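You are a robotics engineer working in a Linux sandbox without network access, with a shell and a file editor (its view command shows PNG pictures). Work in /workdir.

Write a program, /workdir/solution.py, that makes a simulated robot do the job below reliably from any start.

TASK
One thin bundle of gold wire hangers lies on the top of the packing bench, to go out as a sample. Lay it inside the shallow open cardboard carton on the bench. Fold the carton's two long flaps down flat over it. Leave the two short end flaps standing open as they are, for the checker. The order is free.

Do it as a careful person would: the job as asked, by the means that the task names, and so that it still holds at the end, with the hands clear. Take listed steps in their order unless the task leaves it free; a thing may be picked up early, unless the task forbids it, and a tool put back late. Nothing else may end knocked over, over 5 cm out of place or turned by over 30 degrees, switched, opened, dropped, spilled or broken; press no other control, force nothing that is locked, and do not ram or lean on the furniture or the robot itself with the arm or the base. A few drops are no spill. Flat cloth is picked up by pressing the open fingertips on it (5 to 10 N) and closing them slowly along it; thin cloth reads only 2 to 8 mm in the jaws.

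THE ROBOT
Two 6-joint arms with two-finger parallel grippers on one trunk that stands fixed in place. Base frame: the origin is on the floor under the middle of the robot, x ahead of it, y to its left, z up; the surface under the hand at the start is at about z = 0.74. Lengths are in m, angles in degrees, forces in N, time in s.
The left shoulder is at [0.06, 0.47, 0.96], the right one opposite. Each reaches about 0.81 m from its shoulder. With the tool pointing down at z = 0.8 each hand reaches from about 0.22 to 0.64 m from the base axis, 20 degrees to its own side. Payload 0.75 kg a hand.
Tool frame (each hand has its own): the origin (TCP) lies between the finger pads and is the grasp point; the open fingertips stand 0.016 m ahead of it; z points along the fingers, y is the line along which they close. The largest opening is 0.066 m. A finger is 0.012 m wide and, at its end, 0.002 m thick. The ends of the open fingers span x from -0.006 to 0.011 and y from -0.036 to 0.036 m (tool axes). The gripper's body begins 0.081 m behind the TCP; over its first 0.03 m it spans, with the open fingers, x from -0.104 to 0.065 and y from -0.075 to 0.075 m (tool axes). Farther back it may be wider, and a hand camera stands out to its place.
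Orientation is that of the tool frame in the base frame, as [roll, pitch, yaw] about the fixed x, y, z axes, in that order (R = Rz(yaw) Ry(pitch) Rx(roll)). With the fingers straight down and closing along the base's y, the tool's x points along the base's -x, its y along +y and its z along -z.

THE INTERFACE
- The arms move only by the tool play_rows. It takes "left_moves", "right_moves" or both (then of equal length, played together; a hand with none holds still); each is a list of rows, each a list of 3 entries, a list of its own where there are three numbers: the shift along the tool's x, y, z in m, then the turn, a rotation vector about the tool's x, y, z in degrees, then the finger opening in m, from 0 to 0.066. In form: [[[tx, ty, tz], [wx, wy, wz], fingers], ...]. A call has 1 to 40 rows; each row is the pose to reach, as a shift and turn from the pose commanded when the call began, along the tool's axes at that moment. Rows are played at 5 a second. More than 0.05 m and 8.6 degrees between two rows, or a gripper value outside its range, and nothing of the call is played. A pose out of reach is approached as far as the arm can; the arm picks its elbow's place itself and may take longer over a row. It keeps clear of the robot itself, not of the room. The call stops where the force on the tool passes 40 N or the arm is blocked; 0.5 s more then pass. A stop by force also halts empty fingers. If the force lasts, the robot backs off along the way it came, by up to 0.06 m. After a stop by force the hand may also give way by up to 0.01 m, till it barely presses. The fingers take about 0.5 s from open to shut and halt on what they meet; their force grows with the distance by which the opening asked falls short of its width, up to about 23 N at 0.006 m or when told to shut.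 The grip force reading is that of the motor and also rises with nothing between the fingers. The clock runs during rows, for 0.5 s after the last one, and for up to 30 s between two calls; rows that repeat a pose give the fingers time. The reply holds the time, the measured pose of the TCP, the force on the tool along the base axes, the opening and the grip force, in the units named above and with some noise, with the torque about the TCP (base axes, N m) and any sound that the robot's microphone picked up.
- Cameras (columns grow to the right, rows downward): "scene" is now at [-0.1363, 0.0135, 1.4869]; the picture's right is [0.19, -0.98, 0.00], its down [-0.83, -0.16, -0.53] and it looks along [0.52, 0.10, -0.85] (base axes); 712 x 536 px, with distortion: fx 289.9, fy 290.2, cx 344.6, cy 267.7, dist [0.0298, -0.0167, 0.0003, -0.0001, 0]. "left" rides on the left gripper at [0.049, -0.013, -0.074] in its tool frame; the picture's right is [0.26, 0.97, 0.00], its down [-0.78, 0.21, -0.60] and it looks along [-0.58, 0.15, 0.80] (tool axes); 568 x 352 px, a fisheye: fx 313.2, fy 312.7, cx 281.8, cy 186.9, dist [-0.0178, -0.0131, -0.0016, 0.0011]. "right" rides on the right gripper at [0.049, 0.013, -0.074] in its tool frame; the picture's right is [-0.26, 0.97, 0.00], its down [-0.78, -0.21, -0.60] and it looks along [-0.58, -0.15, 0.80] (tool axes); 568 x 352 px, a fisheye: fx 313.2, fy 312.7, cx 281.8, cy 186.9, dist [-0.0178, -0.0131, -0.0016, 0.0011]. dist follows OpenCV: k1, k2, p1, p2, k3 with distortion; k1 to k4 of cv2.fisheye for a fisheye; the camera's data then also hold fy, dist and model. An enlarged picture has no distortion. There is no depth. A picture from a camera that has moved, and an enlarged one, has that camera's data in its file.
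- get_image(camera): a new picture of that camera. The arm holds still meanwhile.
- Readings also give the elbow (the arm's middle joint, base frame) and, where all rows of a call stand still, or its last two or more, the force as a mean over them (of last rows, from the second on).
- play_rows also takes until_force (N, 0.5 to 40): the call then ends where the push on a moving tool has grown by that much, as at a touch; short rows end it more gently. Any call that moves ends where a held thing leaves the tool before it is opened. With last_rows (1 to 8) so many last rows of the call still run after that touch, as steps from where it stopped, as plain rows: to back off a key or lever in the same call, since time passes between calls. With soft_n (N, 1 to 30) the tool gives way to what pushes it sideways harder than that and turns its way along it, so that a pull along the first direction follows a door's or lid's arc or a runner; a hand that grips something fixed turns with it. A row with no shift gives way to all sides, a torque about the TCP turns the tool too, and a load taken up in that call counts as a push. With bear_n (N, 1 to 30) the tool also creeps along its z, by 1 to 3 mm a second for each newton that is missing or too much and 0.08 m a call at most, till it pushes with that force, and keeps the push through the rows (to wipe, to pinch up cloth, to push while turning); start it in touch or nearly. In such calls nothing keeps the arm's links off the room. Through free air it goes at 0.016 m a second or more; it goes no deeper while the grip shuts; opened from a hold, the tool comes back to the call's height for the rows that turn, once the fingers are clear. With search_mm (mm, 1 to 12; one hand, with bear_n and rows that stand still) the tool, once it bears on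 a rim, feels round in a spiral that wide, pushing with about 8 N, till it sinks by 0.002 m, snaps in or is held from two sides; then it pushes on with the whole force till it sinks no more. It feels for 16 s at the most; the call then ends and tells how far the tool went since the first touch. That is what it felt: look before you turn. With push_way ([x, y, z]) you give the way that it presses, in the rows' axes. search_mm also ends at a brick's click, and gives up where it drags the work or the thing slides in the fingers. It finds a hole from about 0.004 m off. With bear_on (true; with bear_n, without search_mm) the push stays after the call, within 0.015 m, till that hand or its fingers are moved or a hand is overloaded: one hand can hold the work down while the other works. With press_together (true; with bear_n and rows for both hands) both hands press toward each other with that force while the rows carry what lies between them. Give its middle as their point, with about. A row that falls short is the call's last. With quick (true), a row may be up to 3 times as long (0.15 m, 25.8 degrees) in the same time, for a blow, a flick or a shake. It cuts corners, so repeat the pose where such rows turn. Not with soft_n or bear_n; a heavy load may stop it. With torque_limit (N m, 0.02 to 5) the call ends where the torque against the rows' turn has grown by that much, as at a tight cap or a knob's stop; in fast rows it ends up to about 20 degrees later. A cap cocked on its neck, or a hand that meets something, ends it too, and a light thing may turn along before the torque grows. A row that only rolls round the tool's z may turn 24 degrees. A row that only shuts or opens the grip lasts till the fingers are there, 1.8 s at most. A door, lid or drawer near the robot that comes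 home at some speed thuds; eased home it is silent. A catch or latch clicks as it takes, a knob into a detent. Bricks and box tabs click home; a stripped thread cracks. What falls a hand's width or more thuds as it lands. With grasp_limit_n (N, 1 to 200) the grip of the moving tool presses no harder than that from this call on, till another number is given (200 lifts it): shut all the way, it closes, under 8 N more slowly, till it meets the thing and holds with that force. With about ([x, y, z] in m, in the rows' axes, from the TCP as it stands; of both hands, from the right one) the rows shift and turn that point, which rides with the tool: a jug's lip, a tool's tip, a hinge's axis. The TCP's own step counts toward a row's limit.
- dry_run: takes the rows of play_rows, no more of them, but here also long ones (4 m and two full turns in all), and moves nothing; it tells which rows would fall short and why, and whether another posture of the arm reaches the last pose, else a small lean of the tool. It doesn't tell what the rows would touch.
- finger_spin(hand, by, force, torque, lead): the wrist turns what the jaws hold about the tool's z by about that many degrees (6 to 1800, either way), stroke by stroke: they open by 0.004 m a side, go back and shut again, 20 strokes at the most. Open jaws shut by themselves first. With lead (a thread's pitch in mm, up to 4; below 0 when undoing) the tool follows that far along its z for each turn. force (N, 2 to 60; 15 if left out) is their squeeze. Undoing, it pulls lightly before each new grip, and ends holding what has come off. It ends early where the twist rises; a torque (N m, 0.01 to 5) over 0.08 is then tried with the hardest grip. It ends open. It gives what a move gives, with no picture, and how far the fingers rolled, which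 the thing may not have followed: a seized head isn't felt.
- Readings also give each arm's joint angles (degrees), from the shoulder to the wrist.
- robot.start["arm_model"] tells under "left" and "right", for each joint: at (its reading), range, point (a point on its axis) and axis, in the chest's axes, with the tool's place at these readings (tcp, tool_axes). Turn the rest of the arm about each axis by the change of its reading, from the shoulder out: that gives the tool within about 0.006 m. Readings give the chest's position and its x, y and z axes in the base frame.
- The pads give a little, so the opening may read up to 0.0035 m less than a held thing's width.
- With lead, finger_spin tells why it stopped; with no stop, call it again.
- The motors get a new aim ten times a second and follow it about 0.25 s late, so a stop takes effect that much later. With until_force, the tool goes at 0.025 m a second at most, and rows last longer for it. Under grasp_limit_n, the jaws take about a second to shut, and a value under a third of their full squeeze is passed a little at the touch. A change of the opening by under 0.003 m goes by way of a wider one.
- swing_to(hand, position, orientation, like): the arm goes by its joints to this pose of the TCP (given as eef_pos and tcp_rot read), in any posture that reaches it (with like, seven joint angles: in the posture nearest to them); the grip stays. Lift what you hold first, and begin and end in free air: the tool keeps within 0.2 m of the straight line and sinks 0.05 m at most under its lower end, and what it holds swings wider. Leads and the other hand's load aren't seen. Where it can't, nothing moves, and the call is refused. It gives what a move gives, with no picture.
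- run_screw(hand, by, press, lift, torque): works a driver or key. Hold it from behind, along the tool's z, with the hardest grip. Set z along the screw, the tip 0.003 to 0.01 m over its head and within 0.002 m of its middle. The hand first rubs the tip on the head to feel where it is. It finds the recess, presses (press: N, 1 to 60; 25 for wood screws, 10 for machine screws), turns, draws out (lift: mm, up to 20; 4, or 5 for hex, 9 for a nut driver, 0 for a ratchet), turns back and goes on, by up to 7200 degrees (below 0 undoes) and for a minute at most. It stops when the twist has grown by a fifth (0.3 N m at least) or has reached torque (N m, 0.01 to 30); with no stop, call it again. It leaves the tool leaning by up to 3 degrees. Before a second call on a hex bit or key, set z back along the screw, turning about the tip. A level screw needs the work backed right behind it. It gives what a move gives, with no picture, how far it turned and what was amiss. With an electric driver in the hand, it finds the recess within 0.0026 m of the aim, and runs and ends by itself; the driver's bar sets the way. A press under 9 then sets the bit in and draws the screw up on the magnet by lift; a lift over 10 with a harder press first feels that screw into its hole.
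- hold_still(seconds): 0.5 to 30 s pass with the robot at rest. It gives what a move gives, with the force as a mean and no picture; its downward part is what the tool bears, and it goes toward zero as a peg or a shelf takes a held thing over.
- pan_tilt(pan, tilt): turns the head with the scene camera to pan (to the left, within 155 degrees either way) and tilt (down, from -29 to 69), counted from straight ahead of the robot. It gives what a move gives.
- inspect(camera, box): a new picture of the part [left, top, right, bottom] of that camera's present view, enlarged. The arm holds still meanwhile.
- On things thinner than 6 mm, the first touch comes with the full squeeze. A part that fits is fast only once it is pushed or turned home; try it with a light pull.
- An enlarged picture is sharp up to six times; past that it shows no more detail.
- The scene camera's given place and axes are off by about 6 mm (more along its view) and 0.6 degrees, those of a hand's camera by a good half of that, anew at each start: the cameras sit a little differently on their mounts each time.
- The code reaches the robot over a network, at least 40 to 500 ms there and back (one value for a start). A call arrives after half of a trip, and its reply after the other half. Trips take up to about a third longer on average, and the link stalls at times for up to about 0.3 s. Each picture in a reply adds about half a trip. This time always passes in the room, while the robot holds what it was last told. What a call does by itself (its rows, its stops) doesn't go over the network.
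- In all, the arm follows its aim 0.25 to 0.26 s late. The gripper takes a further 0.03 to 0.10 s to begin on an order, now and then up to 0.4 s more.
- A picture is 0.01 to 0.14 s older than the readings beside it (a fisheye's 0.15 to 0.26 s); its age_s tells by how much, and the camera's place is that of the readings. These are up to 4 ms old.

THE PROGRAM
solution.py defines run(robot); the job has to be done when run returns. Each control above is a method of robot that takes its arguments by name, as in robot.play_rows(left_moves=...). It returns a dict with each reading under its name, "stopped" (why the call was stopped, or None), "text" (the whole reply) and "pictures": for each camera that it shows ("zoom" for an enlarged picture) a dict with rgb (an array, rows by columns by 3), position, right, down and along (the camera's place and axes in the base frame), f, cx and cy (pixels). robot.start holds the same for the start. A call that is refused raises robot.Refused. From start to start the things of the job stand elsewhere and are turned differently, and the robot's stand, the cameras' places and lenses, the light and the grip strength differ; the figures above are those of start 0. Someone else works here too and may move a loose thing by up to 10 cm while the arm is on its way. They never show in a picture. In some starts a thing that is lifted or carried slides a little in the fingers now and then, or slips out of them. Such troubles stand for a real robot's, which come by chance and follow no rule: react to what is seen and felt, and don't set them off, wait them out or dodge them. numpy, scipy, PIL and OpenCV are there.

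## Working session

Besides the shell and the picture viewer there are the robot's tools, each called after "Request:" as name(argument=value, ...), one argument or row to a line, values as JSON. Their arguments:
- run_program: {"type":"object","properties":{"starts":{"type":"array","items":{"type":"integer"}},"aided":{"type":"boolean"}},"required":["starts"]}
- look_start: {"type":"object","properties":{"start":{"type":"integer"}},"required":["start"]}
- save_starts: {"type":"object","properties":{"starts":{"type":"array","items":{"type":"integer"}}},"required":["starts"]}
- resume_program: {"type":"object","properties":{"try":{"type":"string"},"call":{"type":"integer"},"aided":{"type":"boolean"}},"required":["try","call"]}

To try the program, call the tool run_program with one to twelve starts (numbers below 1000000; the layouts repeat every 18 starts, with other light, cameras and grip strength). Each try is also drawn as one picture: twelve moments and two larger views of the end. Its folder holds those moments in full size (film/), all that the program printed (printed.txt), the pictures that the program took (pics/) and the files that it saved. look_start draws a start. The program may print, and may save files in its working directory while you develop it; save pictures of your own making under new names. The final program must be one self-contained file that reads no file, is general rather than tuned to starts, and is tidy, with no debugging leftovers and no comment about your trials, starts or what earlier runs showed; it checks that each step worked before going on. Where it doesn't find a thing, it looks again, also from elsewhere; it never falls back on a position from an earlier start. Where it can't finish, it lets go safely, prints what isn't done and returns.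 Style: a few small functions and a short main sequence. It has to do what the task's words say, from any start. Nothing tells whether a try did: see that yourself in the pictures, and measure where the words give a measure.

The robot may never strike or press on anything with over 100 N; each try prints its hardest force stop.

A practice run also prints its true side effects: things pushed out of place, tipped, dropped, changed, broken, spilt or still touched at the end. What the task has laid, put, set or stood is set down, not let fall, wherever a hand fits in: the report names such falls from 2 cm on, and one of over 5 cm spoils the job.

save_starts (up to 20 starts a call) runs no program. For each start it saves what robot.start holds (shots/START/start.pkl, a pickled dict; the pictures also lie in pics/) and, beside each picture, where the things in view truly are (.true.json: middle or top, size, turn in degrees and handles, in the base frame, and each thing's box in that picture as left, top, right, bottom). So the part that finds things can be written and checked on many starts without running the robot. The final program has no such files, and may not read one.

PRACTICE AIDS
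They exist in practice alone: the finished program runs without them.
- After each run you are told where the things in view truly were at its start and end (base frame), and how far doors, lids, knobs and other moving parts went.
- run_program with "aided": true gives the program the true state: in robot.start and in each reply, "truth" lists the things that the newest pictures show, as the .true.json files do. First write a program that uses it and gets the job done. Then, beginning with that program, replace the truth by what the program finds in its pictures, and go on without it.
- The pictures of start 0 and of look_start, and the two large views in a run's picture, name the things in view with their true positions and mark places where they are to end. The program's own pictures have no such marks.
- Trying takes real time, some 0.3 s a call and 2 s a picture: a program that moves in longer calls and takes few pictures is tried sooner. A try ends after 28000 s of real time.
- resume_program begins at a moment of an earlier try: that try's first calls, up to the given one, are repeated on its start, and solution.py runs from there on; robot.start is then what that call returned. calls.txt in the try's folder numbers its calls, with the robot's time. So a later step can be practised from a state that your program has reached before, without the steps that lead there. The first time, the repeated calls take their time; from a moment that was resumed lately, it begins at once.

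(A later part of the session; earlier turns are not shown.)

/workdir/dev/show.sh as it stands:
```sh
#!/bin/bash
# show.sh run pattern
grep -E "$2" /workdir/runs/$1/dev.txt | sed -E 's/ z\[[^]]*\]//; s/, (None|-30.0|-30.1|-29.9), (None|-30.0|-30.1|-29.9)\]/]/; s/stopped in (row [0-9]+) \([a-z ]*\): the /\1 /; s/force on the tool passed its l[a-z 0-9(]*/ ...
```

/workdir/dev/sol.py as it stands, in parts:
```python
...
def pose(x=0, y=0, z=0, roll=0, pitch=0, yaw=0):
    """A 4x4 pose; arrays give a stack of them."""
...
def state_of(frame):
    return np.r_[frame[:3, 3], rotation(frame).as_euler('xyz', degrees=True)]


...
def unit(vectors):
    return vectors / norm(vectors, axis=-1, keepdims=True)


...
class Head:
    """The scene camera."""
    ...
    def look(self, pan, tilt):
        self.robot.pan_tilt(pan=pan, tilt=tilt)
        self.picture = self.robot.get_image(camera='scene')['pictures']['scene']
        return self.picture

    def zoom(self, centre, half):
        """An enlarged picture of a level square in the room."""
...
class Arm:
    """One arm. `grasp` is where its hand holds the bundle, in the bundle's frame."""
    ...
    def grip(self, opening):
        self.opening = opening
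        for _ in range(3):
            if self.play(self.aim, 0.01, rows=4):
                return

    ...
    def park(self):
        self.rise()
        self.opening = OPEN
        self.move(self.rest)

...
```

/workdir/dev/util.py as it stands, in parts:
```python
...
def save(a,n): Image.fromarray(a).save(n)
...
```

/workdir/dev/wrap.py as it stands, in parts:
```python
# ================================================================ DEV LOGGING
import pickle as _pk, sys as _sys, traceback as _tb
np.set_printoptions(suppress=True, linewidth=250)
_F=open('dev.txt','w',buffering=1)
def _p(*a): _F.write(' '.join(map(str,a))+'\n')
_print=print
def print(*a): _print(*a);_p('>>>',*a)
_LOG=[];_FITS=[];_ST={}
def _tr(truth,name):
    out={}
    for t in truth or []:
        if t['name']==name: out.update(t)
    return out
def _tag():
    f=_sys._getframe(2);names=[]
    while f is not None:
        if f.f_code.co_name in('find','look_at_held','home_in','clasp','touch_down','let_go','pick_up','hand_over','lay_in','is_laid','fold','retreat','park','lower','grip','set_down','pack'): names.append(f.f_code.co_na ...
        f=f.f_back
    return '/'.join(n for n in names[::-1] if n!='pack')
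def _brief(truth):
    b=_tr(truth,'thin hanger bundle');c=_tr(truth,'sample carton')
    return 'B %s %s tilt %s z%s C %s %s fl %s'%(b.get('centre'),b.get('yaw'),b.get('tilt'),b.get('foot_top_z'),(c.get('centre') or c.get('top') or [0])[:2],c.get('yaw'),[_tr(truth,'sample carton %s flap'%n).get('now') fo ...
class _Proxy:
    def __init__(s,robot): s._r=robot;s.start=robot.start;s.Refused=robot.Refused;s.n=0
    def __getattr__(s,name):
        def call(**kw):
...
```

```bash
cd /workdir; dev/show.sh 017_start56 'fold|>>>|carton score' 260 | tail -70
```

```text
 track carton score 0.79 state [0.407 -0.031 0.81 0.577 -0.108 105.702 -10.868 -29.803 -29.723 -33.221] d [-0.4 0.5 0.6 0. -0.1 0.1]
#76 t178 fold/grip l at [0.3008, 0.4464, 1.0753] err [1 -4 -5] [-0.8 0.2 0.4] F [4 -2 3] w 0.0/22.0 q [5 -22 109 1 93 5] | B [0.408, -0.042, 0.761] -75.0 tilt 0 C [0.404, -0.043] 106.0 fl [-10.0, -37.9]
#77 t182 fold l at [0.55, 0.1575, 1.0216] err [0 -1 -2] [-0.3 0.4 0.2] F [-20 13 -7] w 0.0/22.0 q [32 30 58 0 69 48] | B [0.408, -0.042, 0.761] -75.0 tilt 0 C [0.404, -0.043] 106.0 fl [-10.0, -37.9]
 #78 pic zoom fold B [0.408, -0.042, 0.761] -75.0 tilt 0 C [0.404, -0.043] 106.0 fl [-10.0, -37.9]
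 track carton score 0.81 state [0.408 -0.032 0.809 0.666 -0.157 105.749 -10.392 -32.615 -30.138 -33.593] d [0.6 -0.4 -1.1 0.1 -0. 0. ]
#79 t188 fold l at [0.5528, 0.1534, 0.9516] err [2 -4 3] [-0.6 -0.2 0.4] F [-8 6 1] w 0.0/21.8 q [33 37 56 0 70 49] | B [0.408, -0.042, 0.761] -75.0 tilt 0 C [0.404, -0.043] 106.0 fl [-10.0, -37.9]
#80 t190 fold l at [0.5519, 0.1531, 0.8711] err [0 -4 -1] [-0.2 0.3 0.4] F [-22 15 -2] w 0.0/21.8 q [33 46 55 0 69 49] | B [0.408, -0.042, 0.761] -75.0 tilt 0 C [0.404, -0.043] 106.0 fl [-10.0, -37.9]
#81 t192 fold l at [0.4892, 0.1317, 0.875] err [4 -4 -10] [0. 0.2 0.1] F [14 -11 1] w 0.0/21.7 q [38 44 56 0 79 54] | B [0.408, -0.042, 0.761] -75.0 tilt 0 C [0.404, -0.043] 106.0 fl [-10.0, -2.5]
#82 t194 fold l at [0.4439, 0.1065, 0.8666] err [3 -2 -19] [1.3 1.3 0.1] F [20 -19 -1] w 0.0/22.1 q [44 42 63 0 77 59] | B [0.408, -0.042, 0.761] -75.0 tilt 0 C [0.404, -0.043] 106.0 fl [-10.0, 45.2]
#83 t195 fold l at [0.4237, 0.0853, 0.8567] err [3 -3 -9] [0.6 0.5 0.1] F [14 -12 2] w 0.0/21.8 q [47 42 65 0 74 62] | B [0.408, -0.042, 0.761] -75.0 tilt 0 C [0.404, -0.043] 106.0 fl [-10.0, 70.4]
#84 t196 fold l at [0.4218, 0.0725, 0.8389] err [2 -1 1] [0.1 0.2 0.2] F [-14 17 2] w 0.0/21.9 q [48 45 64 0 72 64] | B [0.408, -0.042, 0.761] -75.0 tilt 0 C [0.404, -0.043] 106.0 fl [-10.0, 88.8]
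#85 t197 fold/lower l at [0.4229, 0.0701, 0.8376] err [3 -4 6] [-0.3 -0.2 0.2] F [-9 12 8] w 0.0/21.8 q [48 45 63 0 72 64] | B [0.408, -0.042, 0.761] -75.0 tilt 0 C [0.404, -0.043] 106.0 fl [-10.0, 90.0]
#86 t198 fold/lower l at [0.4234, 0.069, 0.8374] err [4 -5 11] [-0.5 -0.4 0.2] F [-8 11 12] w 0.0/21.5 q [48 45 63 0 71 64] | B [0.408, -0.042, 0.761] -75.0 tilt 0 C [0.404, -0.043] 106.0 fl [-10.0, 90.1]
#87 t200 fold/lower l at [0.4243, 0.0682, 0.8373] err [5 -6 17] [-0.8 -0.6 0.1] F [-6 9 19] w 0.0/21.6 q [48 45 63 0 71 64] | B [0.408, -0.043, 0.761] -75.0 tilt 0 C [0.404, -0.044] 106.0 fl [-10.0, 90.2]
#88 t202 fold/park l at [0.4198, 0.0713, 0.9844] err [2 -5 -15] [0.9 0.9 0.2] F [-7 9 -8] w 0.0/22.3 q [48 42 41 0 99 64] | B [0.408, -0.043, 0.761] -75.0 tilt 0 C [0.404, -0.044] 106.0 fl [-10.0, 90.0]
#89 t206 fold/park l at [0.3052, 0.4448, 1.0751] err [5 -5 -5] [-0.5 0.4 0. ] F [12 -3 5] w 0.066/0.0 q [5 -21 108 0 93 5] | B [0.408, -0.043, 0.761] -75.0 tilt 0 C [0.404, -0.044] 106.0 fl [-10.0, 90.0]
 #90 pic zoom fold B [0.408, -0.043, 0.761] -75.0 tilt 0 C [0.404, -0.044] 106.0 fl [-10.0, 90.0]
 track carton score 0.71 state [0.408 -0.033 0.811 0.532 -0.107 105.613 -11.184 90.085 -30.257 -32.38 ] d [0.5 -1.9 0.3 -0. 0. -0.1]
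 #91 pic zoom fold B [0.408, -0.043, 0.761] -75.0 tilt 0 C [0.404, -0.044] 106.0 fl [-10.0, 90.0]
 track carton score 0.71 state [0.408 -0.034 0.811 0.468 -0.122 105.598 -11.604 89.468 -30.631 -31.783] d [-0.1 -0.4 0.3 -0.1 -0. -0. ]
#92 t217 fold/grip r at [0.1892, -0.3275, 1.1144] err [-11 3 -6] [4.6 -1.6 -2.3] F [3 0 2] w 0.0/22.7 q [46 -33 110 2 99 48] | B [0.408, -0.043, 0.761] -75.0 tilt 0 C [0.404, -0.044] 106.0 fl [-10.0, 90.0]
#93 t219 fold r at [0.284, -0.2108, 1.0371] err [-7 1 9] [4.2 -1.2 -2.7] F [-8 -10 -6] w 0.0/22.2 q [48 -6 101 2 81 35] | B [0.408, -0.043, 0.761] -75.0 tilt 0 C [0.404, -0.044] 106.0 fl [-10.0, 90.0]
 #94 pic zoom fold B [0.408, -0.043, 0.761] -75.0 tilt 0 C [0.404, -0.044] 106.0 fl [-10.0, 90.0]
 track carton score 0.66 state [0.408 -0.034 0.811 0.422 -0.099 105.611 -11.919 89.338 -30.59 -30.709] d [0.1 -0.1 0. -0. 0. 0. ]
#95 t226 fold r at [0.2885, -0.1992, 0.9688] err [-1 13 16] [4.9 -1.9 -2.4] F [2 2 8] w 0.0/22.6 q [49 -2 110 2 67 35] | B [0.408, -0.043, 0.761] -75.0 tilt 0 C [0.404, -0.044] 106.0 fl [-10.0, 90.0]
#96 t227 fold r at [0.2908, -0.1931, 0.8988] err [1 19 14] [4.9 -2.1 -2.4] F [3 2 7] w 0.0/22.4 q [49 5 116 2 54 35] | B [0.408, -0.043, 0.761] -75.0 tilt 0 C [0.404, -0.044] 106.0 fl [-10.0, 90.0]
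#97 t228 fold r at [0.3276, -0.1858, 0.8997] err [-3 15 12] [4.5 -1.6 -2.3] F [-12 -10 -2] w 0.0/23.0 q [46 10 109 2 57 31] | B [0.408, -0.043, 0.761] -75.0 tilt 0 C [0.404, -0.044] 106.0 fl [2.6, 90.0]
#98 t230 fold r at [0.3709, -0.1619, 0.9023] err [-4 12 15] [4.4 -1.5 -2.3] F [-14 -12 -3] w 0.0/22.5 q [44 18 96 2 61 29] | B [0.408, -0.043, 0.761] -75.0 tilt 0 C [0.404, -0.044] 106.0 fl [32.9, 89.9]
#99 t231 fold r at [0.3941, -0.1399, 0.884] err [-1 14 17] [4.4 -1.5 -2.4] F [-15 -12 -2] w 0.0/22.2 q [44 25 89 2 62 29] | B [0.408, -0.043, 0.761] -75.0 tilt 0 C [0.404, -0.044] 106.0 fl [55.4, 89.9]
#100 t233 fold r at [0.395, -0.1259, 0.858] err [-1 13 19] [4.1 -1.1 -2.3] F [-12 -13 1] w 0.0/22.3 q [45 29 87 2 60 30] | B [0.408, -0.043, 0.761] -75.0 tilt 0 C [0.404, -0.044] 106.0 fl [72.7, 89.8]
#101 t235 fold/park r at [0.3919, -0.1348, 0.9988] err [-4 4 -1] [3. 0.1 -2.1] F [-1 -1 -9] w 0.0/22.8 q [44 22 72 2 84 31] | B [0.408, -0.043, 0.761] -75.0 tilt 0 C [0.404, -0.044] 106.0 fl [72.8, 89.8]
#102 t238 fold/park r at [0.191, -0.324, 1.1174] err [-9 6 -3] [4.7 -1.7 -2. ] F [8 6 8] w 0.0657/0.1 q [46 -33 109 2 99 48] | B [0.408, -0.043, 0.761] -75.0 tilt 0 C [0.404, -0.044] 106.0 fl [72.8, 89.8]
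 #103 pic zoom fold B [0.408, -0.043, 0.761] -75.0 tilt 0 C [0.404, -0.044] 106.0 fl [72.8, 89.8]
 track carton score 0.72 state [0.408 -0.034 0.811 0.383 -0.139 105.603 90.246 89.26 -30.629 -31.526] d [0.1 -0.1 -0.1 -0.1 -0. 0. ]
>>> Setback: a long flap does not lie flat
 #106 pic zoom fold B [0.408, -0.043, 0.761] -75.0 tilt 0 C [0.404, -0.044] 106.0 fl [72.8, 89.8]
 track carton score 0.72 state [0.408 -0.034 0.811 0.476 -0.164 105.587 -11.476 90.012 -30.783 -31.975] d [-0. -0.4 -0.1 -0.1 -0.1 -0. ]
#107 t253 fold/grip r at [0.1884, -0.3257, 1.1163] err [-12 4 -4] [4.3 -1.6 -1.9] F [6 3 4] w 0.0001/22.8 q [46 -33 109 2 100 49] | B [0.408, -0.043, 0.761] -75.0 tilt 0 C [0.404, -0.044] 106.0 fl [72.8, 89.8]
#108 t255 fold r at [0.2836, -0.2123, 1.038] err [-7 0 10] [4.2 -1.3 -2.5] F [-9 -9 -6] w 0.0001/22.8 q [48 -6 101 2 81 35] | B [0.408, -0.043, 0.761] -75.0 tilt 0 C [0.404, -0.044] 106.0 fl [72.8, 89.8]
 #109 pic zoom fold B [0.408, -0.043, 0.761] -75.0 tilt 0 C [0.404, -0.044] 106.0 fl [72.8, 89.8]
 track carton score 0.66 state [0.408 -0.034 0.811 0.45 -0.153 105.653 -10.769 90.325 -30.61 -30.982] d [-0.1 -0. 0.4 -0. 0. 0.1]
#110 t261 fold r at [0.2887, -0.2008, 0.9673] err [-2 11 15] [4.9 -1.9 -2.4] F [2 2 8] w 0.0001/22.3 q [49 -2 110 2 66 35] | B [0.408, -0.043, 0.761] -75.0 tilt 0 C [0.404, -0.044] 106.0 fl [72.8, 89.8]
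#111 t263 fold r at [0.2912, -0.1942, 0.8994] err [2 18 15] [4.9 -1.9 -2.5] F [2 2 8] w 0.0001/23.2 q [49 5 116 2 54 35] | B [0.408, -0.043, 0.761] -75.0 tilt 0 C [0.404, -0.044] 106.0 fl [72.8, 89.8]
#112 t264 fold r at [0.3262, -0.1864, 0.8998] err [-4 14 13] [4.5 -1.6 -2.3] F [-11 -11 -2] w 0.0001/23.0 q [46 10 109 2 56 31] | B [0.408, -0.043, 0.761] -75.0 tilt 0 C [0.404, -0.044] 106.0 fl [72.8, 89.8]
#113 t266 fold r at [0.3723, -0.1626, 0.9027] err [-3 11 16] [4.5 -1.4 -2.4] F [-12 -11 -2] w 0.0001/22.3 q [44 18 96 2 61 29] | B [0.408, -0.043, 0.761] -75.0 tilt 0 C [0.404, -0.044] 106.0 fl [72.8, 89.8]
#114 t267 fold r at [0.3938, -0.1421, 0.8832] err [-1 12 17] [4.5 -1.4 -2.4] F [-14 -12 -1] w 0.0001/22.8 q [44 25 90 2 61 29] | B [0.408, -0.043, 0.761] -75.0 tilt 0 C [0.404, -0.044] 106.0 fl [72.8, 89.8]
#115 t268 fold r at [0.397, -0.127, 0.857] err [1 12 18] [4.1 -1.1 -2.3] F [-12 -12 2] w 0.0001/22.7 q [45 30 87 2 60 30] | B [0.408, -0.043, 0.761] -75.0 tilt 0 C [0.404, -0.044] 106.0 fl [73.8, 89.8]
#116 t271 fold/park r at [0.3922, -0.1348, 0.9982] err [-4 4 -2] [3. 0.3 -2.1] F [-2 -2 -9] w 0.0001/23.0 q [44 22 72 2 84 31] | B [0.408, -0.043, 0.761] -75.0 tilt 0 C [0.404, -0.044] 106.0 fl [74.2, 89.8]
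#117 t274 fold/park r at [0.1897, -0.3226, 1.1162] err [-10 7 -4] [4.7 -1.7 -1.8] F [7 7 8] w 0.066/0.0 q [47 -32 109 2 99 49] | B [0.408, -0.043, 0.761] -75.0 tilt 0 C [0.404, -0.044] 106.0 fl [74.2, 89.8]
 #118 pic zoom fold B [0.408, -0.043, 0.761] -75.0 tilt 0 C [0.404, -0.044] 106.0 fl [74.2, 89.8]
 track carton score 0.72 state [0.408 -0.034 0.811 0.432 -0.187 105.632 90.029 90.42 -30.803 -31.8 ] d [0.1 -0.1 0.3 -0. -0. 0. ]
>>> Setback: a long flap does not lie flat
 #121 pic zoom fold B [0.408, -0.043, 0.761] -75.0 tilt 0 C [0.404, -0.044] 106.0 fl [74.2, 89.8]
 track carton score 0.71 state [0.408 -0.034 0.811 0.513 -0.136 105.551 -11.168 90.305 -30.578 -31.992] d [-0.2 -0.2 0.4 -0. -0. -0.1]
#122 t288 fold/grip r at [0.1873, -0.3243, 1.115] err [-13 6 -5] [4.3 -1.5 -2.1] F [6 4 4] w 0.0/23.2 q [47 -33 109 2 99 50] | B [0.408, -0.043, 0.761] -75.0 tilt 0 C [0.404, -0.044] 106.0 fl [74.2, 89.8]
#123 t290 fold r at [0.2834, -0.2091, 1.0346] err [-8 3 6] [4.2 -1.3 -2.7] F [-9 -11 -5] w 0.0/22.9 q [48 -6 101 2 80 35] | B [0.408, -0.043, 0.761] -75.0 tilt 0 C [0.404, -0.044] 106.0 fl [74.2, 89.8]
 #124 pic zoom fold B [0.408, -0.043, 0.761] -75.0 tilt 0 C [0.404, -0.044] 106.0 fl [74.2, 89.8]
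 track carton score 0.66 state [0.408 -0.034 0.811 0.457 -0.153 105.643 -11.45 90.7 -30.652 -31.092] d [0.1 -0.1 -0.1 -0.1 -0. 0.1]
#125 t296 fold r at [0.2895, -0.1993, 0.9679] err [-1 13 15] [5. -2. -2.6] F [2 1 8] w 0.0/22.4 q [49 -1 110 2 66 35] | B [0.408, -0.043, 0.761] -75.0 tilt 0 C [0.404, -0.044] 106.0 fl [74.2, 89.8]
#126 t298 fold r at [0.2907, -0.1932, 0.9003] err [1 19 16] [5. -2. -2.4] F [2 1 8] w 0.0/22.8 q [49 5 116 2 54 35] | B [0.408, -0.043, 0.761] -75.0 tilt 0 C [0.404, -0.044] 106.0 fl [74.2, 89.8]
#127 t299 fold r at [0.3266, -0.1859, 0.8999] err [-4 15 12] [4.6 -1.7 -2.4] F [-11 -10 -2] w 0.0/23.2 q [46 10 109 2 56 31] | B [0.408, -0.043, 0.761] -75.0 tilt 0 C [0.404, -0.044] 106.0 fl [74.2, 89.8]
#128 t301 fold r at [0.3704, -0.163, 0.9032] err [-4 11 16] [4.5 -1.6 -2.4] F [-13 -12 -2] w 0.0/22.4 q [44 18 97 2 61 30] | B [0.408, -0.043, 0.761] -75.0 tilt 0 C [0.404, -0.044] 106.0 fl [74.2, 89.8]
#129 t302 fold r at [0.3937, -0.1406, 0.8852] err [-1 13 18] [4.5 -1.5 -2.4] F [-14 -13 -2] w 0.0/22.6 q [44 25 89 2 62 30] | B [0.408, -0.043, 0.761] -75.0 tilt 0 C [0.404, -0.044] 106.0 fl [74.2, 89.8]
#130 t303 fold r at [0.3956, -0.1261, 0.8593] err [0 13 20] [4.1 -1.2 -2.3] F [-12 -12 2] w 0.0/23.5 q [45 29 87 2 60 30] | B [0.408, -0.043, 0.761] -75.0 tilt 0 C [0.404, -0.044] 106.0 fl [74.2, 89.8]
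#131 t306 fold/park r at [0.3932, -0.1343, 0.9989] err [-2 4 -1] [3.1 0.2 -2.1] F [-1 -1 -10] w 0.0/22.6 q [44 22 72 2 84 31] | B [0.408, -0.043, 0.761] -75.0 tilt 0 C [0.404, -0.044] 106.0 fl [74.2, 89.8]
#132 t309 fold/park r at [0.1903, -0.3239, 1.1145] err [-10 6 -6] [4.7 -1.9 -1.8] F [8 6 7] w 0.0658/0.0 q [46 -33 110 2 99 49] | B [0.408, -0.043, 0.761] -75.0 tilt 0 C [0.404, -0.044] 106.0 fl [74.2, 89.8]
 #133 pic zoom fold B [0.408, -0.043, 0.761] -75.0 tilt 0 C [0.404, -0.044] 106.0 fl [74.2, 89.8]
 track carton score 0.72 state [0.408 -0.034 0.811 0.485 -0.131 105.611 90.487 90.21 -30.514 -31.438] d [0.1 -0.1 -0.1 -0. 0. 0.1]
>>> Setback: a long flap does not lie flat
>>> Not done: the long flaps do not both lie flat (a long flap does not lie flat).
```

```bash
cd /workdir; ls runs/017_start56 runs/017_start56/film runs/017_start56/pics | head -120; cat dev/lay.py | head -50
```

```text
runs/017_start56:
calls.txt
dev.txt
film
film.png
log.pkl
pics
printed.txt
solution.py

runs/017_start56/film:
00_0s.png
01_15s.png
02_36s.png
03_60s.png
04_79s.png
05_95s.png
06_119s.png
07_148s.png
08_182s.png
09_229s.png
10_281s.png
11_316s.png

runs/017_start56/pics:
000_left.json
000_left.png
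000_right.json
000_right.png
000_scene.json
000_scene.png
005_scene.json
005_scene.png
006_zoom.json
006_zoom.png
008_zoom.json
008_zoom.png
011_scene.json
011_scene.png
012_zoom.json
012_zoom.png
017_left.json
017_left.png
037_zoom.json
037_zoom.png
041_zoom.json
041_zoom.png
046_right.json
046_right.png
050_right.json
050_right.png
068_zoom.json
068_zoom.png
072_zoom.json
072_zoom.png
076_zoom.json
076_zoom.png
080_zoom.json
080_zoom.png
084_zoom.json
084_zoom.png
095_zoom.json
095_zoom.png
096_zoom.json
096_zoom.png
101_zoom.json
101_zoom.png
115_zoom.json
115_zoom.png
116_zoom.json
116_zoom.png
120_zoom.json
120_zoom.png
130_zoom.json
130_zoom.png
134_zoom.json
134_zoom.png
137_zoom.json
137_zoom.png
147_zoom.json
147_zoom.png
151_zoom.json
151_zoom.png
154_zoom.json
154_zoom.png
164_zoom.json
164_zoom.png
import json,glob,numpy as np
LAY=[]
for i in range(18):
    t=json.load(open(glob.glob('/workdir/shots/%d/pics/*scene*.true.json'%i)[0]))['things']
    d={}
    for x in t: d.setdefault(x['name'],{}).update(x)
    c=d['sample carton'];LAY.append((c['centre'][0],c['centre'][1],c['yaw'],d['thin hanger bundle']['centre']))
```

```bash
cd /workdir; dev/show.sh 017_start56 '^#(2[5-9]|[3-6][0-9]|7[0-5]) |>>>' 190
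```

```text
#25 t54 pick_up/clasp/grip l at [0.383, 0.5277, 0.7553] err [-1 -7 0] [-1.4 0.3 0.1] F [-11 -5 7] w 0.0067/28.9 q [-26 25 130 52 34 42] | B [0.374, 0.501, 0.754] -90.0 tilt 0 C [0.404, -0.04
#26 t56 pick_up l at [0.3786, 0.5285, 0.792] err [-6 -6 -13] [-1.3 1.4 -1. ] F [6 2 -19] w 0.0082/28.2 q [-26 18 130 43 40 52] 
#27 t58 pick_up l at [0.3831, 0.5345, 0.9881] err [-1 0 -17] [-1.6 2. -0.8] F [3 0 -18] w 0.0084/28.9 q [-27 -5 114 27 73 79] 
#30 t68 hand_over l at [0.3236, 0.0391, 1.0103] err [2 5 -7] [1.3 -0.6 -0.6] F [-12 17 -13] w 0.0084/28.8 q [51 18 80 20 67 147] 
#33 t74 hand_over r at [0.2656, -0.0857, 1.1096] err [-2 -5 1] [-0.2 -0.1 -0.7] F [-6 -14 -8] w 0.0658/0.0 q [65 0 84 -8 73 16] 
#34 t76 hand_over r at [0.2839, -0.0169, 1.0686] err [-2 -5 2] [-0.4 -0.2 -0.3] F [-7 -18 -7] w 0.0658/0.1 q [67 14 74 -9 70 18] 
#37 t79 hand_over/home_in r at [0.2915, -0.021, 1.0601] err [-3 -1 5] [0.8 -0.4 -0.1] F [-6 -12 -4] w 0.0658/0.1 q [66 15 73 -10 71 11] 
#40 t83 hand_over/home_in r at [0.3025, -0.0196, 1.0279] err [1 -1 8] [1. -0.6 -0.3] F [2 3 8] w 0.0658/0.0 q [67 19 74 -15 71 10] 
#41 t84 hand_over/home_in r at [0.3042, -0.0156, 0.9945] err [-2 -1 9] [0.8 -0.5 0.1] F [1 4 8] w 0.0658/0.0 q [67 20 78 -15 66 10] 
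#42 t85 hand_over/home_in r at [0.3076, -0.0166, 0.9904] err [-2 -2 6] [0.3 -0.4 0.2] F [-4 -6 1] w 0.0658/0.0 q [67 21 78 -15 66 10] 
#43 t86 hand_over/home_in r at [0.3084, -0.0164, 0.9914] err [-1 -3 4] [-0.2 -0.3 0.1] F [-3 -10 -1] w 0.0658/0.1 q [67 21 77 -16 66 10] 
#44 t88 hand_over/clasp/grip r at [0.3078, -0.0157, 0.9914] err [-2 -2 4] [0.3 0.1 -0.7] F [-4 -6 0] w 0.0073/29.0 q [67 21 77 -15 66 11] | B [0.313, 0.023, 0.997] -101.0 tilt 6 C [0.404, -0
#45 t90 hand_over/let_go/grip l at [0.3228, 0.0357, 1.0106] err [1 2 -7] [1.3 0. -0.3] F [-8 8 -11] w 0.0395/0.1 q [51 18 79 21 68 148] | B [0.309, 0.023, 0.988] -99.0 tilt 20 C [0.404, -0.0
#46 t92 hand_over/let_go l at [0.3181, 0.0538, 1.0276] err [-9 -11 -52] [5.5 3.5 -1.6] F [-2 3 -3] w 0.0395/0.0 q [50 18 74 20 77 149] STOP row 4 force
#47 t94 hand_over/let_go l at [0.3214, 0.0557, 1.0295] err [-6 -9 -50] [4.9 3.7 -1.3] F [3 -19 -25] w 0.0395/0.1 q [50 18 74 21 77 148] STOP short 
#48 t95 hand_over/let_go l at [0.3223, 0.0564, 1.0301] err [-5 -8 -50] [4.8 3.6 -1.2] F [-3 2 -5] w 0.0395/0.1 q [50 18 74 21 77 148] STOP row 2 force
#49 t97 hand_over/let_go l at [0.3234, 0.0574, 1.0315] err [-4 -7 -48] [4.8 3.7 -1.1] F [3 -16 -25] w 0.0395/0.0 q [49 18 74 21 78 148] 
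#50 t98 hand_over/let_go/park l at [0.3264, 0.0722, 1.0391] err [26 -378 -41] [-8.2 25.1 96.6] F [-11 13 -7] w 0.0656/0.0 q [48 16 76 22 79 143] STOP row 3 force
#51 t105 hand_over/let_go/park l at [0.3025, 0.4453, 1.0746] err [3 -5 -5] [-0.6 0.8 0.3] F [12 -3 6] w 0.0656/0.1 q [5 -21 109 1 93 6] 
#54 t110 lay_in r at [0.436, -0.0737, 0.9892] err [-1 -2 0] [1.8 -0.3 -1.5] F [-6 -5 -12] w 0.0081/29.2 q [42 20 81 16 52 -49] | B [0.425, -0.039, 0.987] -74.0 tilt 18 C [0.404, -0.043] 106.
#57 t119 lay_in r at [0.4395, -0.0684, 0.9567] err [2 6 20] [3.4 -1.7 -1.1] F [2 1 1] w 0.0081/29.0 q [43 23 84 16 47 -50] | B [0.428, -0.033, 0.955] -75.0 tilt 19 C [0.404, -0.043] 106.0 fl
#60 t129 lay_in r at [0.4367, -0.0703, 0.8883] err [4 11 18] [3.7 -1.6 -1.2] F [3 3 0] w 0.0081/29.4 q [43 28 89 18 38 -52] | B [0.425, -0.035, 0.886] -75.0 tilt 18 C [0.404, -0.043] 106.0 f
#63 t138 lay_in r at [0.4358, -0.0756, 0.8498] err [4 12 19] [3.5 -1.6 -1.1] F [4 3 -1] w 0.0081/28.4 q [43 31 92 19 33 -55] | B [0.424, -0.04, 0.847] -75.0 tilt 18 C [0.404, -0.043] 106.0 f
#66 t148 lay_in r at [0.4356, -0.0713, 0.8233] err [6 16 21] [3.8 -1.3 -1.1] F [2 2 1] w 0.0081/29.4 q [43 34 92 20 29 -56] | B [0.423, -0.035, 0.82] -75.0 tilt 18 C [0.404, -0.043] 106.0 fl
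#67 t149 lay_in r at [0.4187, -0.081, 0.8009] err [5 15 11] [3.2 -0.7 -1.4] F [8 8 -5] w 0.008/29.4 q [44 34 97 21 25 -56] | B [0.407, -0.045, 0.798] -76.0 tilt 17 C [0.404, -0.043] 106.0 fl
#68 t151 lay_in r at [0.4165, -0.0799, 0.7946] err [2 15 15] [3.4 -1. -1.5] F [-13 -12 -1] w 0.0073/28.9 q [44 35 96 24 26 -58] | B [0.404, -0.044, 0.792] -75.0 tilt 15 C [0.404, -0.043] 106
#69 t152 lay_in r at [0.418, -0.0779, 0.7747] err [3 18 17] [3.9 -1.5 -1.6] F [-16 -12 0] w 0.0074/29.3 q [42 40 90 26 34 -59] | B [0.406, -0.043, 0.773] -75.0 tilt 7 C [0.404, -0.043] 106.0
#70 t155 lay_in/let_go/grip r at [0.4177, -0.0774, 0.7747] err [2 18 17] [4. -1.4 -1.4] F [-2 0 0] w 0.0406/0.1 q [42 40 90 26 34 -59] | B [0.408, -0.042, 0.761] -75.0 tilt 0 C [0.404, -0.04
#71 t156 lay_in/let_go r at [0.4167, -0.1015, 0.8312] err [3 17 7] [3.8 -0.7 -1.8] F [13 12 -8] w 0.0406/0.1 q [40 31 94 24 40 -57] | B [0.408, -0.042, 0.761] -75.0 tilt 0 C [0.404, -0.043] 
#72 t159 lay_in/let_go/park r at [0.4103, -0.1154, 1.0028] err [-3 3 3] [3.2 0.1 -1.8] F [-3 -1 -10] w 0.0406/0.0 q [39 17 81 17 67 -46] | B [0.408, -0.042, 0.761] -75.0 tilt 0 C [0.404, -0.
#73 t162 lay_in/let_go/park r at [0.1917, -0.3245, 1.1147] err [-8 6 -5] [4.8 -1.9 -1.9] F [8 6 8] w 0.0661/0.0 q [46 -33 110 2 99 48] | B [0.408, -0.042, 0.761] -75.0 tilt 0 C [0.404, -0.04
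>>> Setback: a long flap does not lie flat
>>> Setback: a long flap does not lie flat
>>> Setback: a long flap does not lie flat
>>> Not done: the long flaps do not both lie flat (a long flap does not lie flat).
```

```bash
cd /workdir; head -c 2500 runs/017_start56/calls.txt; echo; grep -l STOP runs/*/dev.txt
```

```text
1 2.7 s play_rows
2 5.4 s play_rows
3 6.7 s pan_tilt
4 6.9 s get_image
5 15.0 s inspect
6 16.9 s inspect
7 26.9 s pan_tilt
8 27.1 s get_image
9 31.6 s inspect
10 36.4 s play_rows
11 38.7 s play_rows
12 39.9 s hold_still
13 40.1 s get_image
14 42.6 s play_rows
15 43.7 s play_rows
16 44.6 s play_rows
17 45.5 s play_rows
18 46.5 s play_rows
19 47.4 s play_rows
20 48.3 s play_rows
21 49.2 s play_rows
22 50.1 s play_rows
23 51.0 s play_rows
24 52.0 s play_rows
25 53.9 s play_rows
26 55.6 s play_rows
27 58.3 s play_rows
28 59.5 s hold_still
29 59.7 s inspect
30 68.0 s play_rows
31 69.2 s hold_still
32 69.4 s inspect
33 73.8 s play_rows
34 75.5 s play_rows
35 76.7 s hold_still
36 76.9 s get_image
37 79.2 s play_rows
38 80.4 s hold_still
39 80.6 s get_image
40 83.1 s play_rows
41 84.4 s play_rows
42 85.3 s play_rows
43 86.4 s play_rows
44 88.3 s play_rows
45 90.0 s play_rows
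46 91.9 s play_rows
47 94.0 s play_rows
48 95.1 s play_rows
49 97.4 s play_rows
50 98.5 s play_rows
51 104.7 s play_rows
52 105.8 s hold_still
53 106.1 s inspect
54 110.3 s play_rows
55 111.5 s hold_still
56 111.7 s inspect
57 119.3 s play_rows
58 120.5 s hold_still
59 120.7 s inspect
60 129.3 s play_rows
61 130.5 s hold_still
62 130.7 s inspect
63 138.2 s play_rows
64 139.4 s hold_still
65 139.6 s inspect
66 147.9 s play_rows
67 149.4 s play_rows
68 150.6 s play_rows
69 152.4 s play_rows
70 154.9 s play_rows
71 156.4 s play_rows
72 159.0 s play_rows
73 162.2 s play_rows
74 162.4 s inspect
75 171.7 s inspect
76 178.3 s play_rows
77 181.7 s play_rows
78 181.9 s inspect
79 188.4 s play_rows
80 190.3 s play_rows
81 192.1 s play_rows
82 193.6 s play_rows
83 194.9 s play_rows
84 196.2 s play_rows
85 197.3 s play_rows
86 198.4 s play_rows
87 199.5 s play_rows
88 202.1 s play_rows
89 205.6 s play_rows
90 205.8 s inspect
91 211.0 s inspect
92 216.9 s play_rows
93 218.9 s play_rows
94 219.1 s inspect
95 225.5 s play_rows
96 227.2 s play_rows
97 228.5 s play_rows
98 230.0 s play_rows
99 231.3 s play_rows
100 232.7 s play_rows
101 235.2 s play_rows
102 237.9 s play_rows
103 238.1 s inspect
104 244.5 s hold_still
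105 245.7 s hold_still
106 245.9 s inspect
107 252.8 s play_rows
108 254.7 s play_rows
109 254.9 s inspect
110 261.1 s play_rows
111 262.8 s play_rows
112 264.1 s play_rows
113 265.7 s play_rows
114 267.0 s play_rows
115 268.3 s play_rows
116 270.9 s play_rows
117 273.6 s play_rows
118 273.8 s inspect
119 280.6 s hold_still
120 281.8 s hold_still
121 282.0 s inspect
122 287.8 s play_rows
123 289.
runs/012_start37/dev.txt
runs/012_start48/dev.txt
runs/013_start47/dev.txt
runs/013_start48/dev.txt
runs/016_start37/dev.txt
runs/017_start56/dev.txt
runs/017_start60/dev.txt
```

View /workdir/runs/017_start56/film/05_95s.png

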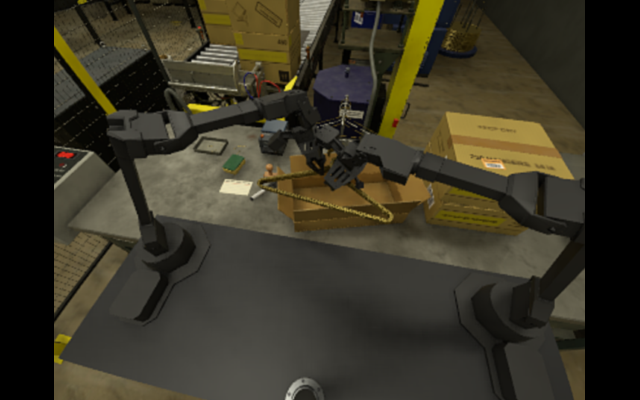

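View /workdir/runs/017_start56/pics/050_right.png

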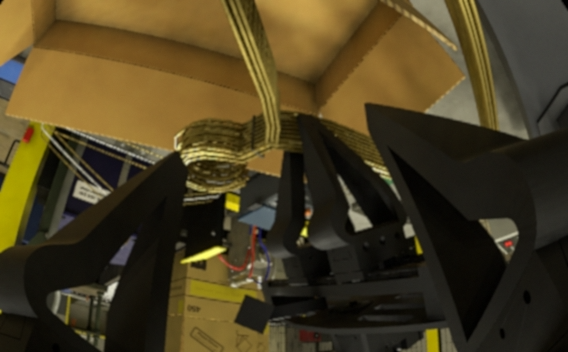

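```bash
cd /workdir; cat > solution.py <<'E'
import numpy as np
from PIL import Image
def run(robot):
    def snap(n):
        z=robot.inspect(camera='scene',box=[300,130,440,250])['pictures']['zoom']
        Image.fromarray(z['rgb']).save('z%s.png'%n)
        for c in('left','right'):
            Image.fromarray(robot.get_image(camera=c)['pictures'][c]['rgb']).save('%s%s.png'%(c,n))
    robot.hold_still(seconds=0.5)
    Image.fromarray(robot.get_image(camera='scene')['pictures']['scene']['rgb']).save('s.png')
    snap(0)
    for k in range(4):
        r=robot.play_rows(left_moves=[[[0,0,-0.005],[0,0,0],0.04],[[0,0,-0.01],[0,0,0],0.04]])
        print(r['left_eef_pos'],r['left_contact_force'],r['right_eef_pos'],r['right_contact_force'],r['stopped'])
    print(r['text'])
    snap(1)
E
```

```text
(no output)
```

Request:
resume_program(
  try="017_start56",
  call=45,
  aided=true,
)

```text
start 56: the program ran to its end; ended at 98 s after 12 calls; force stops 0; side effects: bundle is still touched; picture: runs/018_start56/film.png
truly, at the start (base frame, m): thin hanger bundle middle [0.378, 0.503, 0.754], turned -90.0 degrees; sample carton top [0.404, -0.043, 0.748], turned 106.0 degrees; sample carton back flap middle [0.297, -0.074, 0.864], turned to -10.0 degrees (shut 90.0, open 0.0); sample carton front flap middle [0.519, -0.01, 0.862], turned to -20.0 degrees (shut 90.0, open 0.0); sample carton right flap middle [0.339, 0.182, 0.853], turned to -30.0 degrees (shut 90.0, open 0.0); sample carton left flap middle [0.469, -0.268, 0.853], turned to -30.0 degrees (shut 90.0, open 0.0); sample carton middle [0.404, -0.043, 0.777], turned 106.0 degrees; marker pen middle [0.41, 0.305, 0.749], turned -35.0 degrees; rubber stamp middle [0.5, 0.3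, 0.779], turned -90.0 degrees; print key middle [0.659, 0.312, 0.832], slid to -0.0 (shut 0.0, open 0.003); lot card middle [0.415, 0.435, 0.74], turned -87.0 degrees; printer power switch middle [0.658, 0.377, 0.834], slid to 0.0 (shut 0.0, open 0.016); sponge middle [0.53, 0.485, 0.756]; label printer middle [0.7, 0.34, 0.784], turned -90.0 degrees; wire hanger middle [0.725, 0.015, 0.887], turned -90.0 degrees; printer lid middle [0.739, 0.338, 0.833], turned to -0.0 degrees (shut 0.0, open 105.0)
truly, at the end (base frame, m): thin hanger bundle middle [0.309, 0.03, 0.997], turned -100.0 degrees; sample carton top [0.404, -0.043, 0.748], turned 106.0 degrees; sample carton back flap middle [0.297, -0.074, 0.864], turned to -10.0 degrees (shut 90.0, open 0.0); sample carton front flap middle [0.519, -0.01, 0.862], turned to -20.0 degrees (shut 90.0, open 0.0); sample carton right flap middle [0.339, 0.182, 0.853], turned to -30.0 degrees (shut 90.0, open 0.0); sample carton middle [0.404, -0.043, 0.777], turned 106.0 degrees; sample carton left flap middle [0.469, -0.268, 0.853], turned to -30.0 degrees (shut 90.0, open 0.0); marker pen middle [0.41, 0.305, 0.749], turned -35.0 degrees; rubber stamp middle [0.5, 0.3, 0.779], turned -90.0 degrees; wire hanger middle [0.725, 0.015, 0.887], turned -90.0 degrees
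truly, parts that move: sample carton back flap turns from 90 (shut) to 0 (open) degrees: -10 at the start, -10 to -10 on the way, -10 at the end; sample carton front flap turns from 90 (shut) to 0 (open) degrees: -20 at the start, -20 to -20 on the way, -20 at the end; sample carton right flap turns from 90 (shut) to 0 (open) degrees: -30 at the start, -30 to -30 on the way, -30 at the end; sample carton left flap turns from 90 (shut) to 0 (open) degrees: -30 at the start, -30 to -30 on the way, -30 at the end; print key slides from 0 (shut) to 3 (open) mm: -0 at the start, -0 to -0 on the way, -0 at the end; printer power switch slides from 0 (shut) to 16 (open) mm: 0 at the start, 0 to 0 on the way, 0 at the end; printer lid turns from 0 (shut) to 105 (open) degrees: -0 at the start, -0 to -0 on the way, -0 at the end; label drawer slides from 0 (shut) to 340 (open) mm: 0 at the start, 0 to 0 on the way, 0 at the end
[0.3221, 0.0391, 1.0099] [-10.2, 10.2, -17.3] [0.3073, -0.0141, 0.9884] [-1.6, 0.5, 0.5] None
[0.3193, 0.0418, 1.0105] [-9.3, 2.7, -22.2] [0.3068, -0.0123, 0.9892] [0.5, 4.7, 3.0] None
[0.317, 0.0444, 1.0107] [-7.9, -3.7, -25.8] [0.3059, -0.0113, 0.9897] [-0.5, 6.4, 3.6] None
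[0.3163, 0.0455, 1.0159] [-9.6, -3.9, -28.9] [0.3062, -0.0097, 0.9944] [1.5, 8.4, 7.3] None
clock: 96.5
left_eef_pos: [0.3163, 0.0455, 1.0159]
left_tcp_rot: [167.7, -20.0, -75.9]
left_contact_force: [-9.6, -3.9, -28.9]
left_wrist_torque: [0.74, -1.04, 0.62]
left_grip_width: 0.0404
left_finger_force: 0.0
left_joint angles: [51.1, 18.1, 0.0, 77.2, 20.5, 72.6, 149.0]
left_elbow: [0.156, 0.353, 1.2299]
right_eef_pos: [0.3062, -0.0097, 0.9944]
right_tcp_rot: [-167.3, 18.7, -117.3]
right_contact_force: [1.5, 8.4, 7.3]
right_wrist_torque: [-1.04, 0.59, -0.47]
right_grip_width: 0.0075
right_finger_force: 29.3
right_joint angles: [67.2, 21.1, 0.0, 76.5, -15.5, 65.6, 10.8]
right_elbow: [0.1206, -0.3165, 1.2203]
left joints allow a turn about the tool's z of: [320.0, -20.0]
chest position: [0.0, -0.0, 0.96]
chest axes: [[1.0, 0.0, -0.0001], [0.0, 1.0, 0.0], [0.0001, 0.0, 1.0]]
head pan, tilt: [10.1, 54.1]
```

```bash
cd /workdir/runs/018_start56; python3 -c "
from PIL import Image
ims=[Image.open(n) for n in ['z0.png','z1.png','left1.png','right1.png']]
print([i.size for i in ims])
W=Image.new('RGB',(1400,1040))
W.paste(ims[0].resize((700,600)),(0,0));W.paste(ims[1].resize((700,600)),(700,0));W.paste(ims[2].resize((700,434)),(0,600));W.paste(ims[3].resize((700,434)),(700,600))
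import numpy as np
a=(255*(np.array(W)/255)**0.6).astype('uint8');Image.fromarray(a).save('/workdir/pics/m.png')"
```

```text
[(712, 539), (712, 539), (568, 352), (568, 352)]
```

View /workdir/pics/m.png

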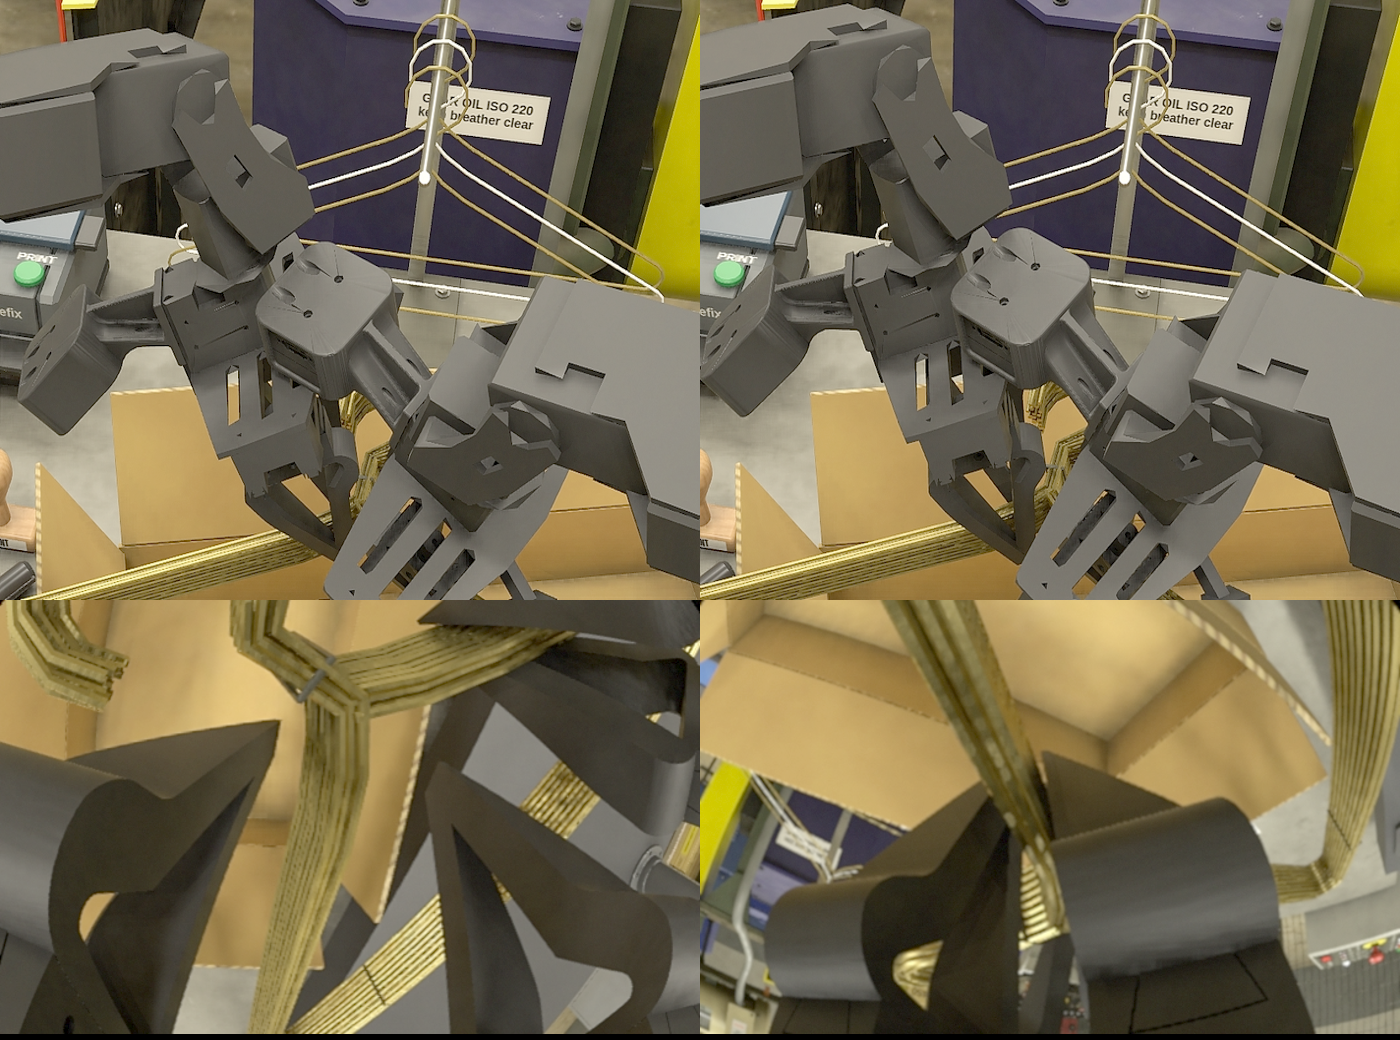

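```bash
cd /workdir; python3 - <<'E'
s=open('dev/sol.py').read()
s=s[:s.index('def run(robot):')]+'''
import pickle
def run(robot):
    head = Head(robot)
    left = Arm(robot, 'left', shoulder=(0.06, 0.47, 0.96), rest=pose(0.3, 0.45, 1.08, 180, 0, 180),
               grasp=pose(-0.026, 0.005, 0, 180, -25, 25))
    right = Arm(robot, 'right', shoulder=(0.06, -0.47, 0.96), rest=pose(0.2, -0.33, 1.12, 180, 0, 180),
                grasp=pose(0.028, 0.004, 0, 180, 28, -25))
    left.park();right.park()
    pic=head.look(0,35)
    out=[]
    p=np.array([0.33,0.05,1.2]);mid=p+[0,-0.1,0]
    v=unit(mid-pic['position']);z=unit(np.array([0,1,0])-v*v[1])
    for k,(x,y) in enumerate([(np.cross(v,z),v),(v,np.cross(z,v)),(-v,np.cross(z,-v)),(np.cross(-v,z),-v)]):
        F=np.eye(4);F[:3,:3]=np.c_[x,y,z];F[:3,3]=p
        st=state_of(F)
        try: r=robot.swing_to(hand='right',position=st[:3].tolist(),orientation=st[3:].tolist())
        except robot.Refused as e: print(k,e);continue
        print(k,st.round(3),r['right_eef_pos'],r['right_tcp_rot'],r['right_joint angles'],r['stopped'])
        right.reading=r;right.aim=F;right.grip(0.01)
        print(right.reading['right_eef_pos'],right.reading['right_tcp_rot'])
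        out.append((right.now,head.zoom(mid,0.17)))
    pickle.dump(out,open('o.pkl','wb'))
'''
open('solution.py','w').write(s)
E
```

```text
(no output)
```

Request:
run_program(
  starts=[56],
  aided=true,
)

```text
start 56: the program ran to its end; ended at 29 s after 16 calls; force stops 0; side effects: none; picture: runs/019_start56/film.png
truly, at the start (base frame, m): thin hanger bundle middle [0.378, 0.503, 0.754], turned -90.0 degrees; sample carton top [0.404, -0.043, 0.748], turned 106.0 degrees; sample carton back flap middle [0.297, -0.074, 0.864], turned to -10.0 degrees (shut 90.0, open 0.0); sample carton front flap middle [0.519, -0.01, 0.862], turned to -20.0 degrees (shut 90.0, open 0.0); sample carton right flap middle [0.339, 0.182, 0.853], turned to -30.0 degrees (shut 90.0, open 0.0); sample carton left flap middle [0.469, -0.268, 0.853], turned to -30.0 degrees (shut 90.0, open 0.0); sample carton middle [0.404, -0.043, 0.777], turned 106.0 degrees; marker pen middle [0.41, 0.305, 0.749], turned -35.0 degrees; rubber stamp middle [0.5, 0.3, 0.779], turned -90.0 degrees; print key middle [0.659, 0.312, 0.832], slid to -0.0 (shut 0.0, open 0.003); lot card middle [0.415, 0.435, 0.74], turned -87.0 degrees; printer power switch middle [0.658, 0.377, 0.834], slid to 0.0 (shut 0.0, open 0.016); sponge middle [0.53, 0.485, 0.756]; label printer middle [0.7, 0.34, 0.784], turned -90.0 degrees; wire hanger middle [0.725, 0.015, 0.887], turned -90.0 degrees; printer lid middle [0.739, 0.338, 0.833], turned to -0.0 degrees (shut 0.0, open 105.0)
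truly, at the end (base frame, m): thin hanger bundle middle [0.378, 0.503, 0.754], turned -90.0 degrees; sample carton top [0.404, -0.043, 0.748], turned 106.0 degrees; sample carton back flap middle [0.297, -0.074, 0.864], turned to -10.0 degrees (shut 90.0, open 0.0); sample carton front flap middle [0.519, -0.01, 0.862], turned to -20.0 degrees (shut 90.0, open 0.0); sample carton right flap middle [0.339, 0.182, 0.853], turned to -30.0 degrees (shut 90.0, open 0.0); lot card middle [0.415, 0.435, 0.74], turned -87.0 degrees; marker pen middle [0.41, 0.305, 0.749], turned -35.0 degrees; sponge middle [0.53, 0.485, 0.756]; rubber stamp middle [0.5, 0.3, 0.779], turned -90.0 degrees; printer power switch middle [0.658, 0.377, 0.834], slid to 0.0 (shut 0.0, open 0.016)
truly, parts that move: sample carton back flap turns from 90 (shut) to 0 (open) degrees: -10 at the start, -10 to -10 on the way, -10 at the end; sample carton front flap turns from 90 (shut) to 0 (open) degrees: -20 at the start, -20 to -20 on the way, -20 at the end; sample carton right flap turns from 90 (shut) to 0 (open) degrees: -30 at the start, -30 to -30 on the way, -30 at the end; sample carton left flap turns from 90 (shut) to 0 (open) degrees: -30 at the start, -30 to -30 on the way, -30 at the end; print key slides from 0 (shut) to 3 (open) mm: -0 at the start, -0 to -0 on the way, -0 at the end; printer power switch slides from 0 (shut) to 16 (open) mm: 0 at the start, 0 to 0 on the way, 0 at the end; printer lid turns from 0 (shut) to 105 (open) degrees: -0 at the start, -0 to -0 on the way, -0 at the end
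0 [ 3.3000e-01  5.0000e-02  1.2000e+00 -9.5237e+01 -5.4174e+01  0.0000e+00] [0.3301, 0.0496, 1.19] [-96.9, -54.2, 1.5] [51.4, 10.4, 0.0, 87.3, 94.2, 34.4, 117.8] None
[0.3303, 0.0501, 1.1905] [-96.7, -53.7, 1.3]
1 [ 3.3000e-01  5.0000e-02  1.2000e+00 -9.3770e+01  3.5653e+01 -6.4490e+00] [0.3317, 0.0505, 1.1897] [-95.2, 36.0, -7.6] [51.5, 10.6, 0.0, 86.9, -86.4, -33.9, 28.9] None
[0.3317, 0.0506, 1.19] [-95.2, 35.9, -7.6]
2 [ 3.30000e-01  5.00000e-02  1.20000e+00  9.37700e+01 -3.56530e+01
  1.73551e+02] [0.3312, 0.0509, 1.1895] [95.4, -35.7, 172.5] [51.5, 10.7, 0.0, 86.7, 93.1, 34.2, 29.0] None
[0.3312, 0.051, 1.1899] [95.3, -35.7, 172.6]
3 [ 3.3000e-01  5.0000e-02  1.2000e+00  9.5237e+01  5.4174e+01 -1.8000e+02] [0.3314, 0.051, 1.1909] [96.9, 53.1, -178.8] [51.5, 10.7, 0.0, 86.6, 93.4, 34.2, -60.4] None
[0.3315, 0.0511, 1.1917] [96.6, 53.7, -179.0]
```

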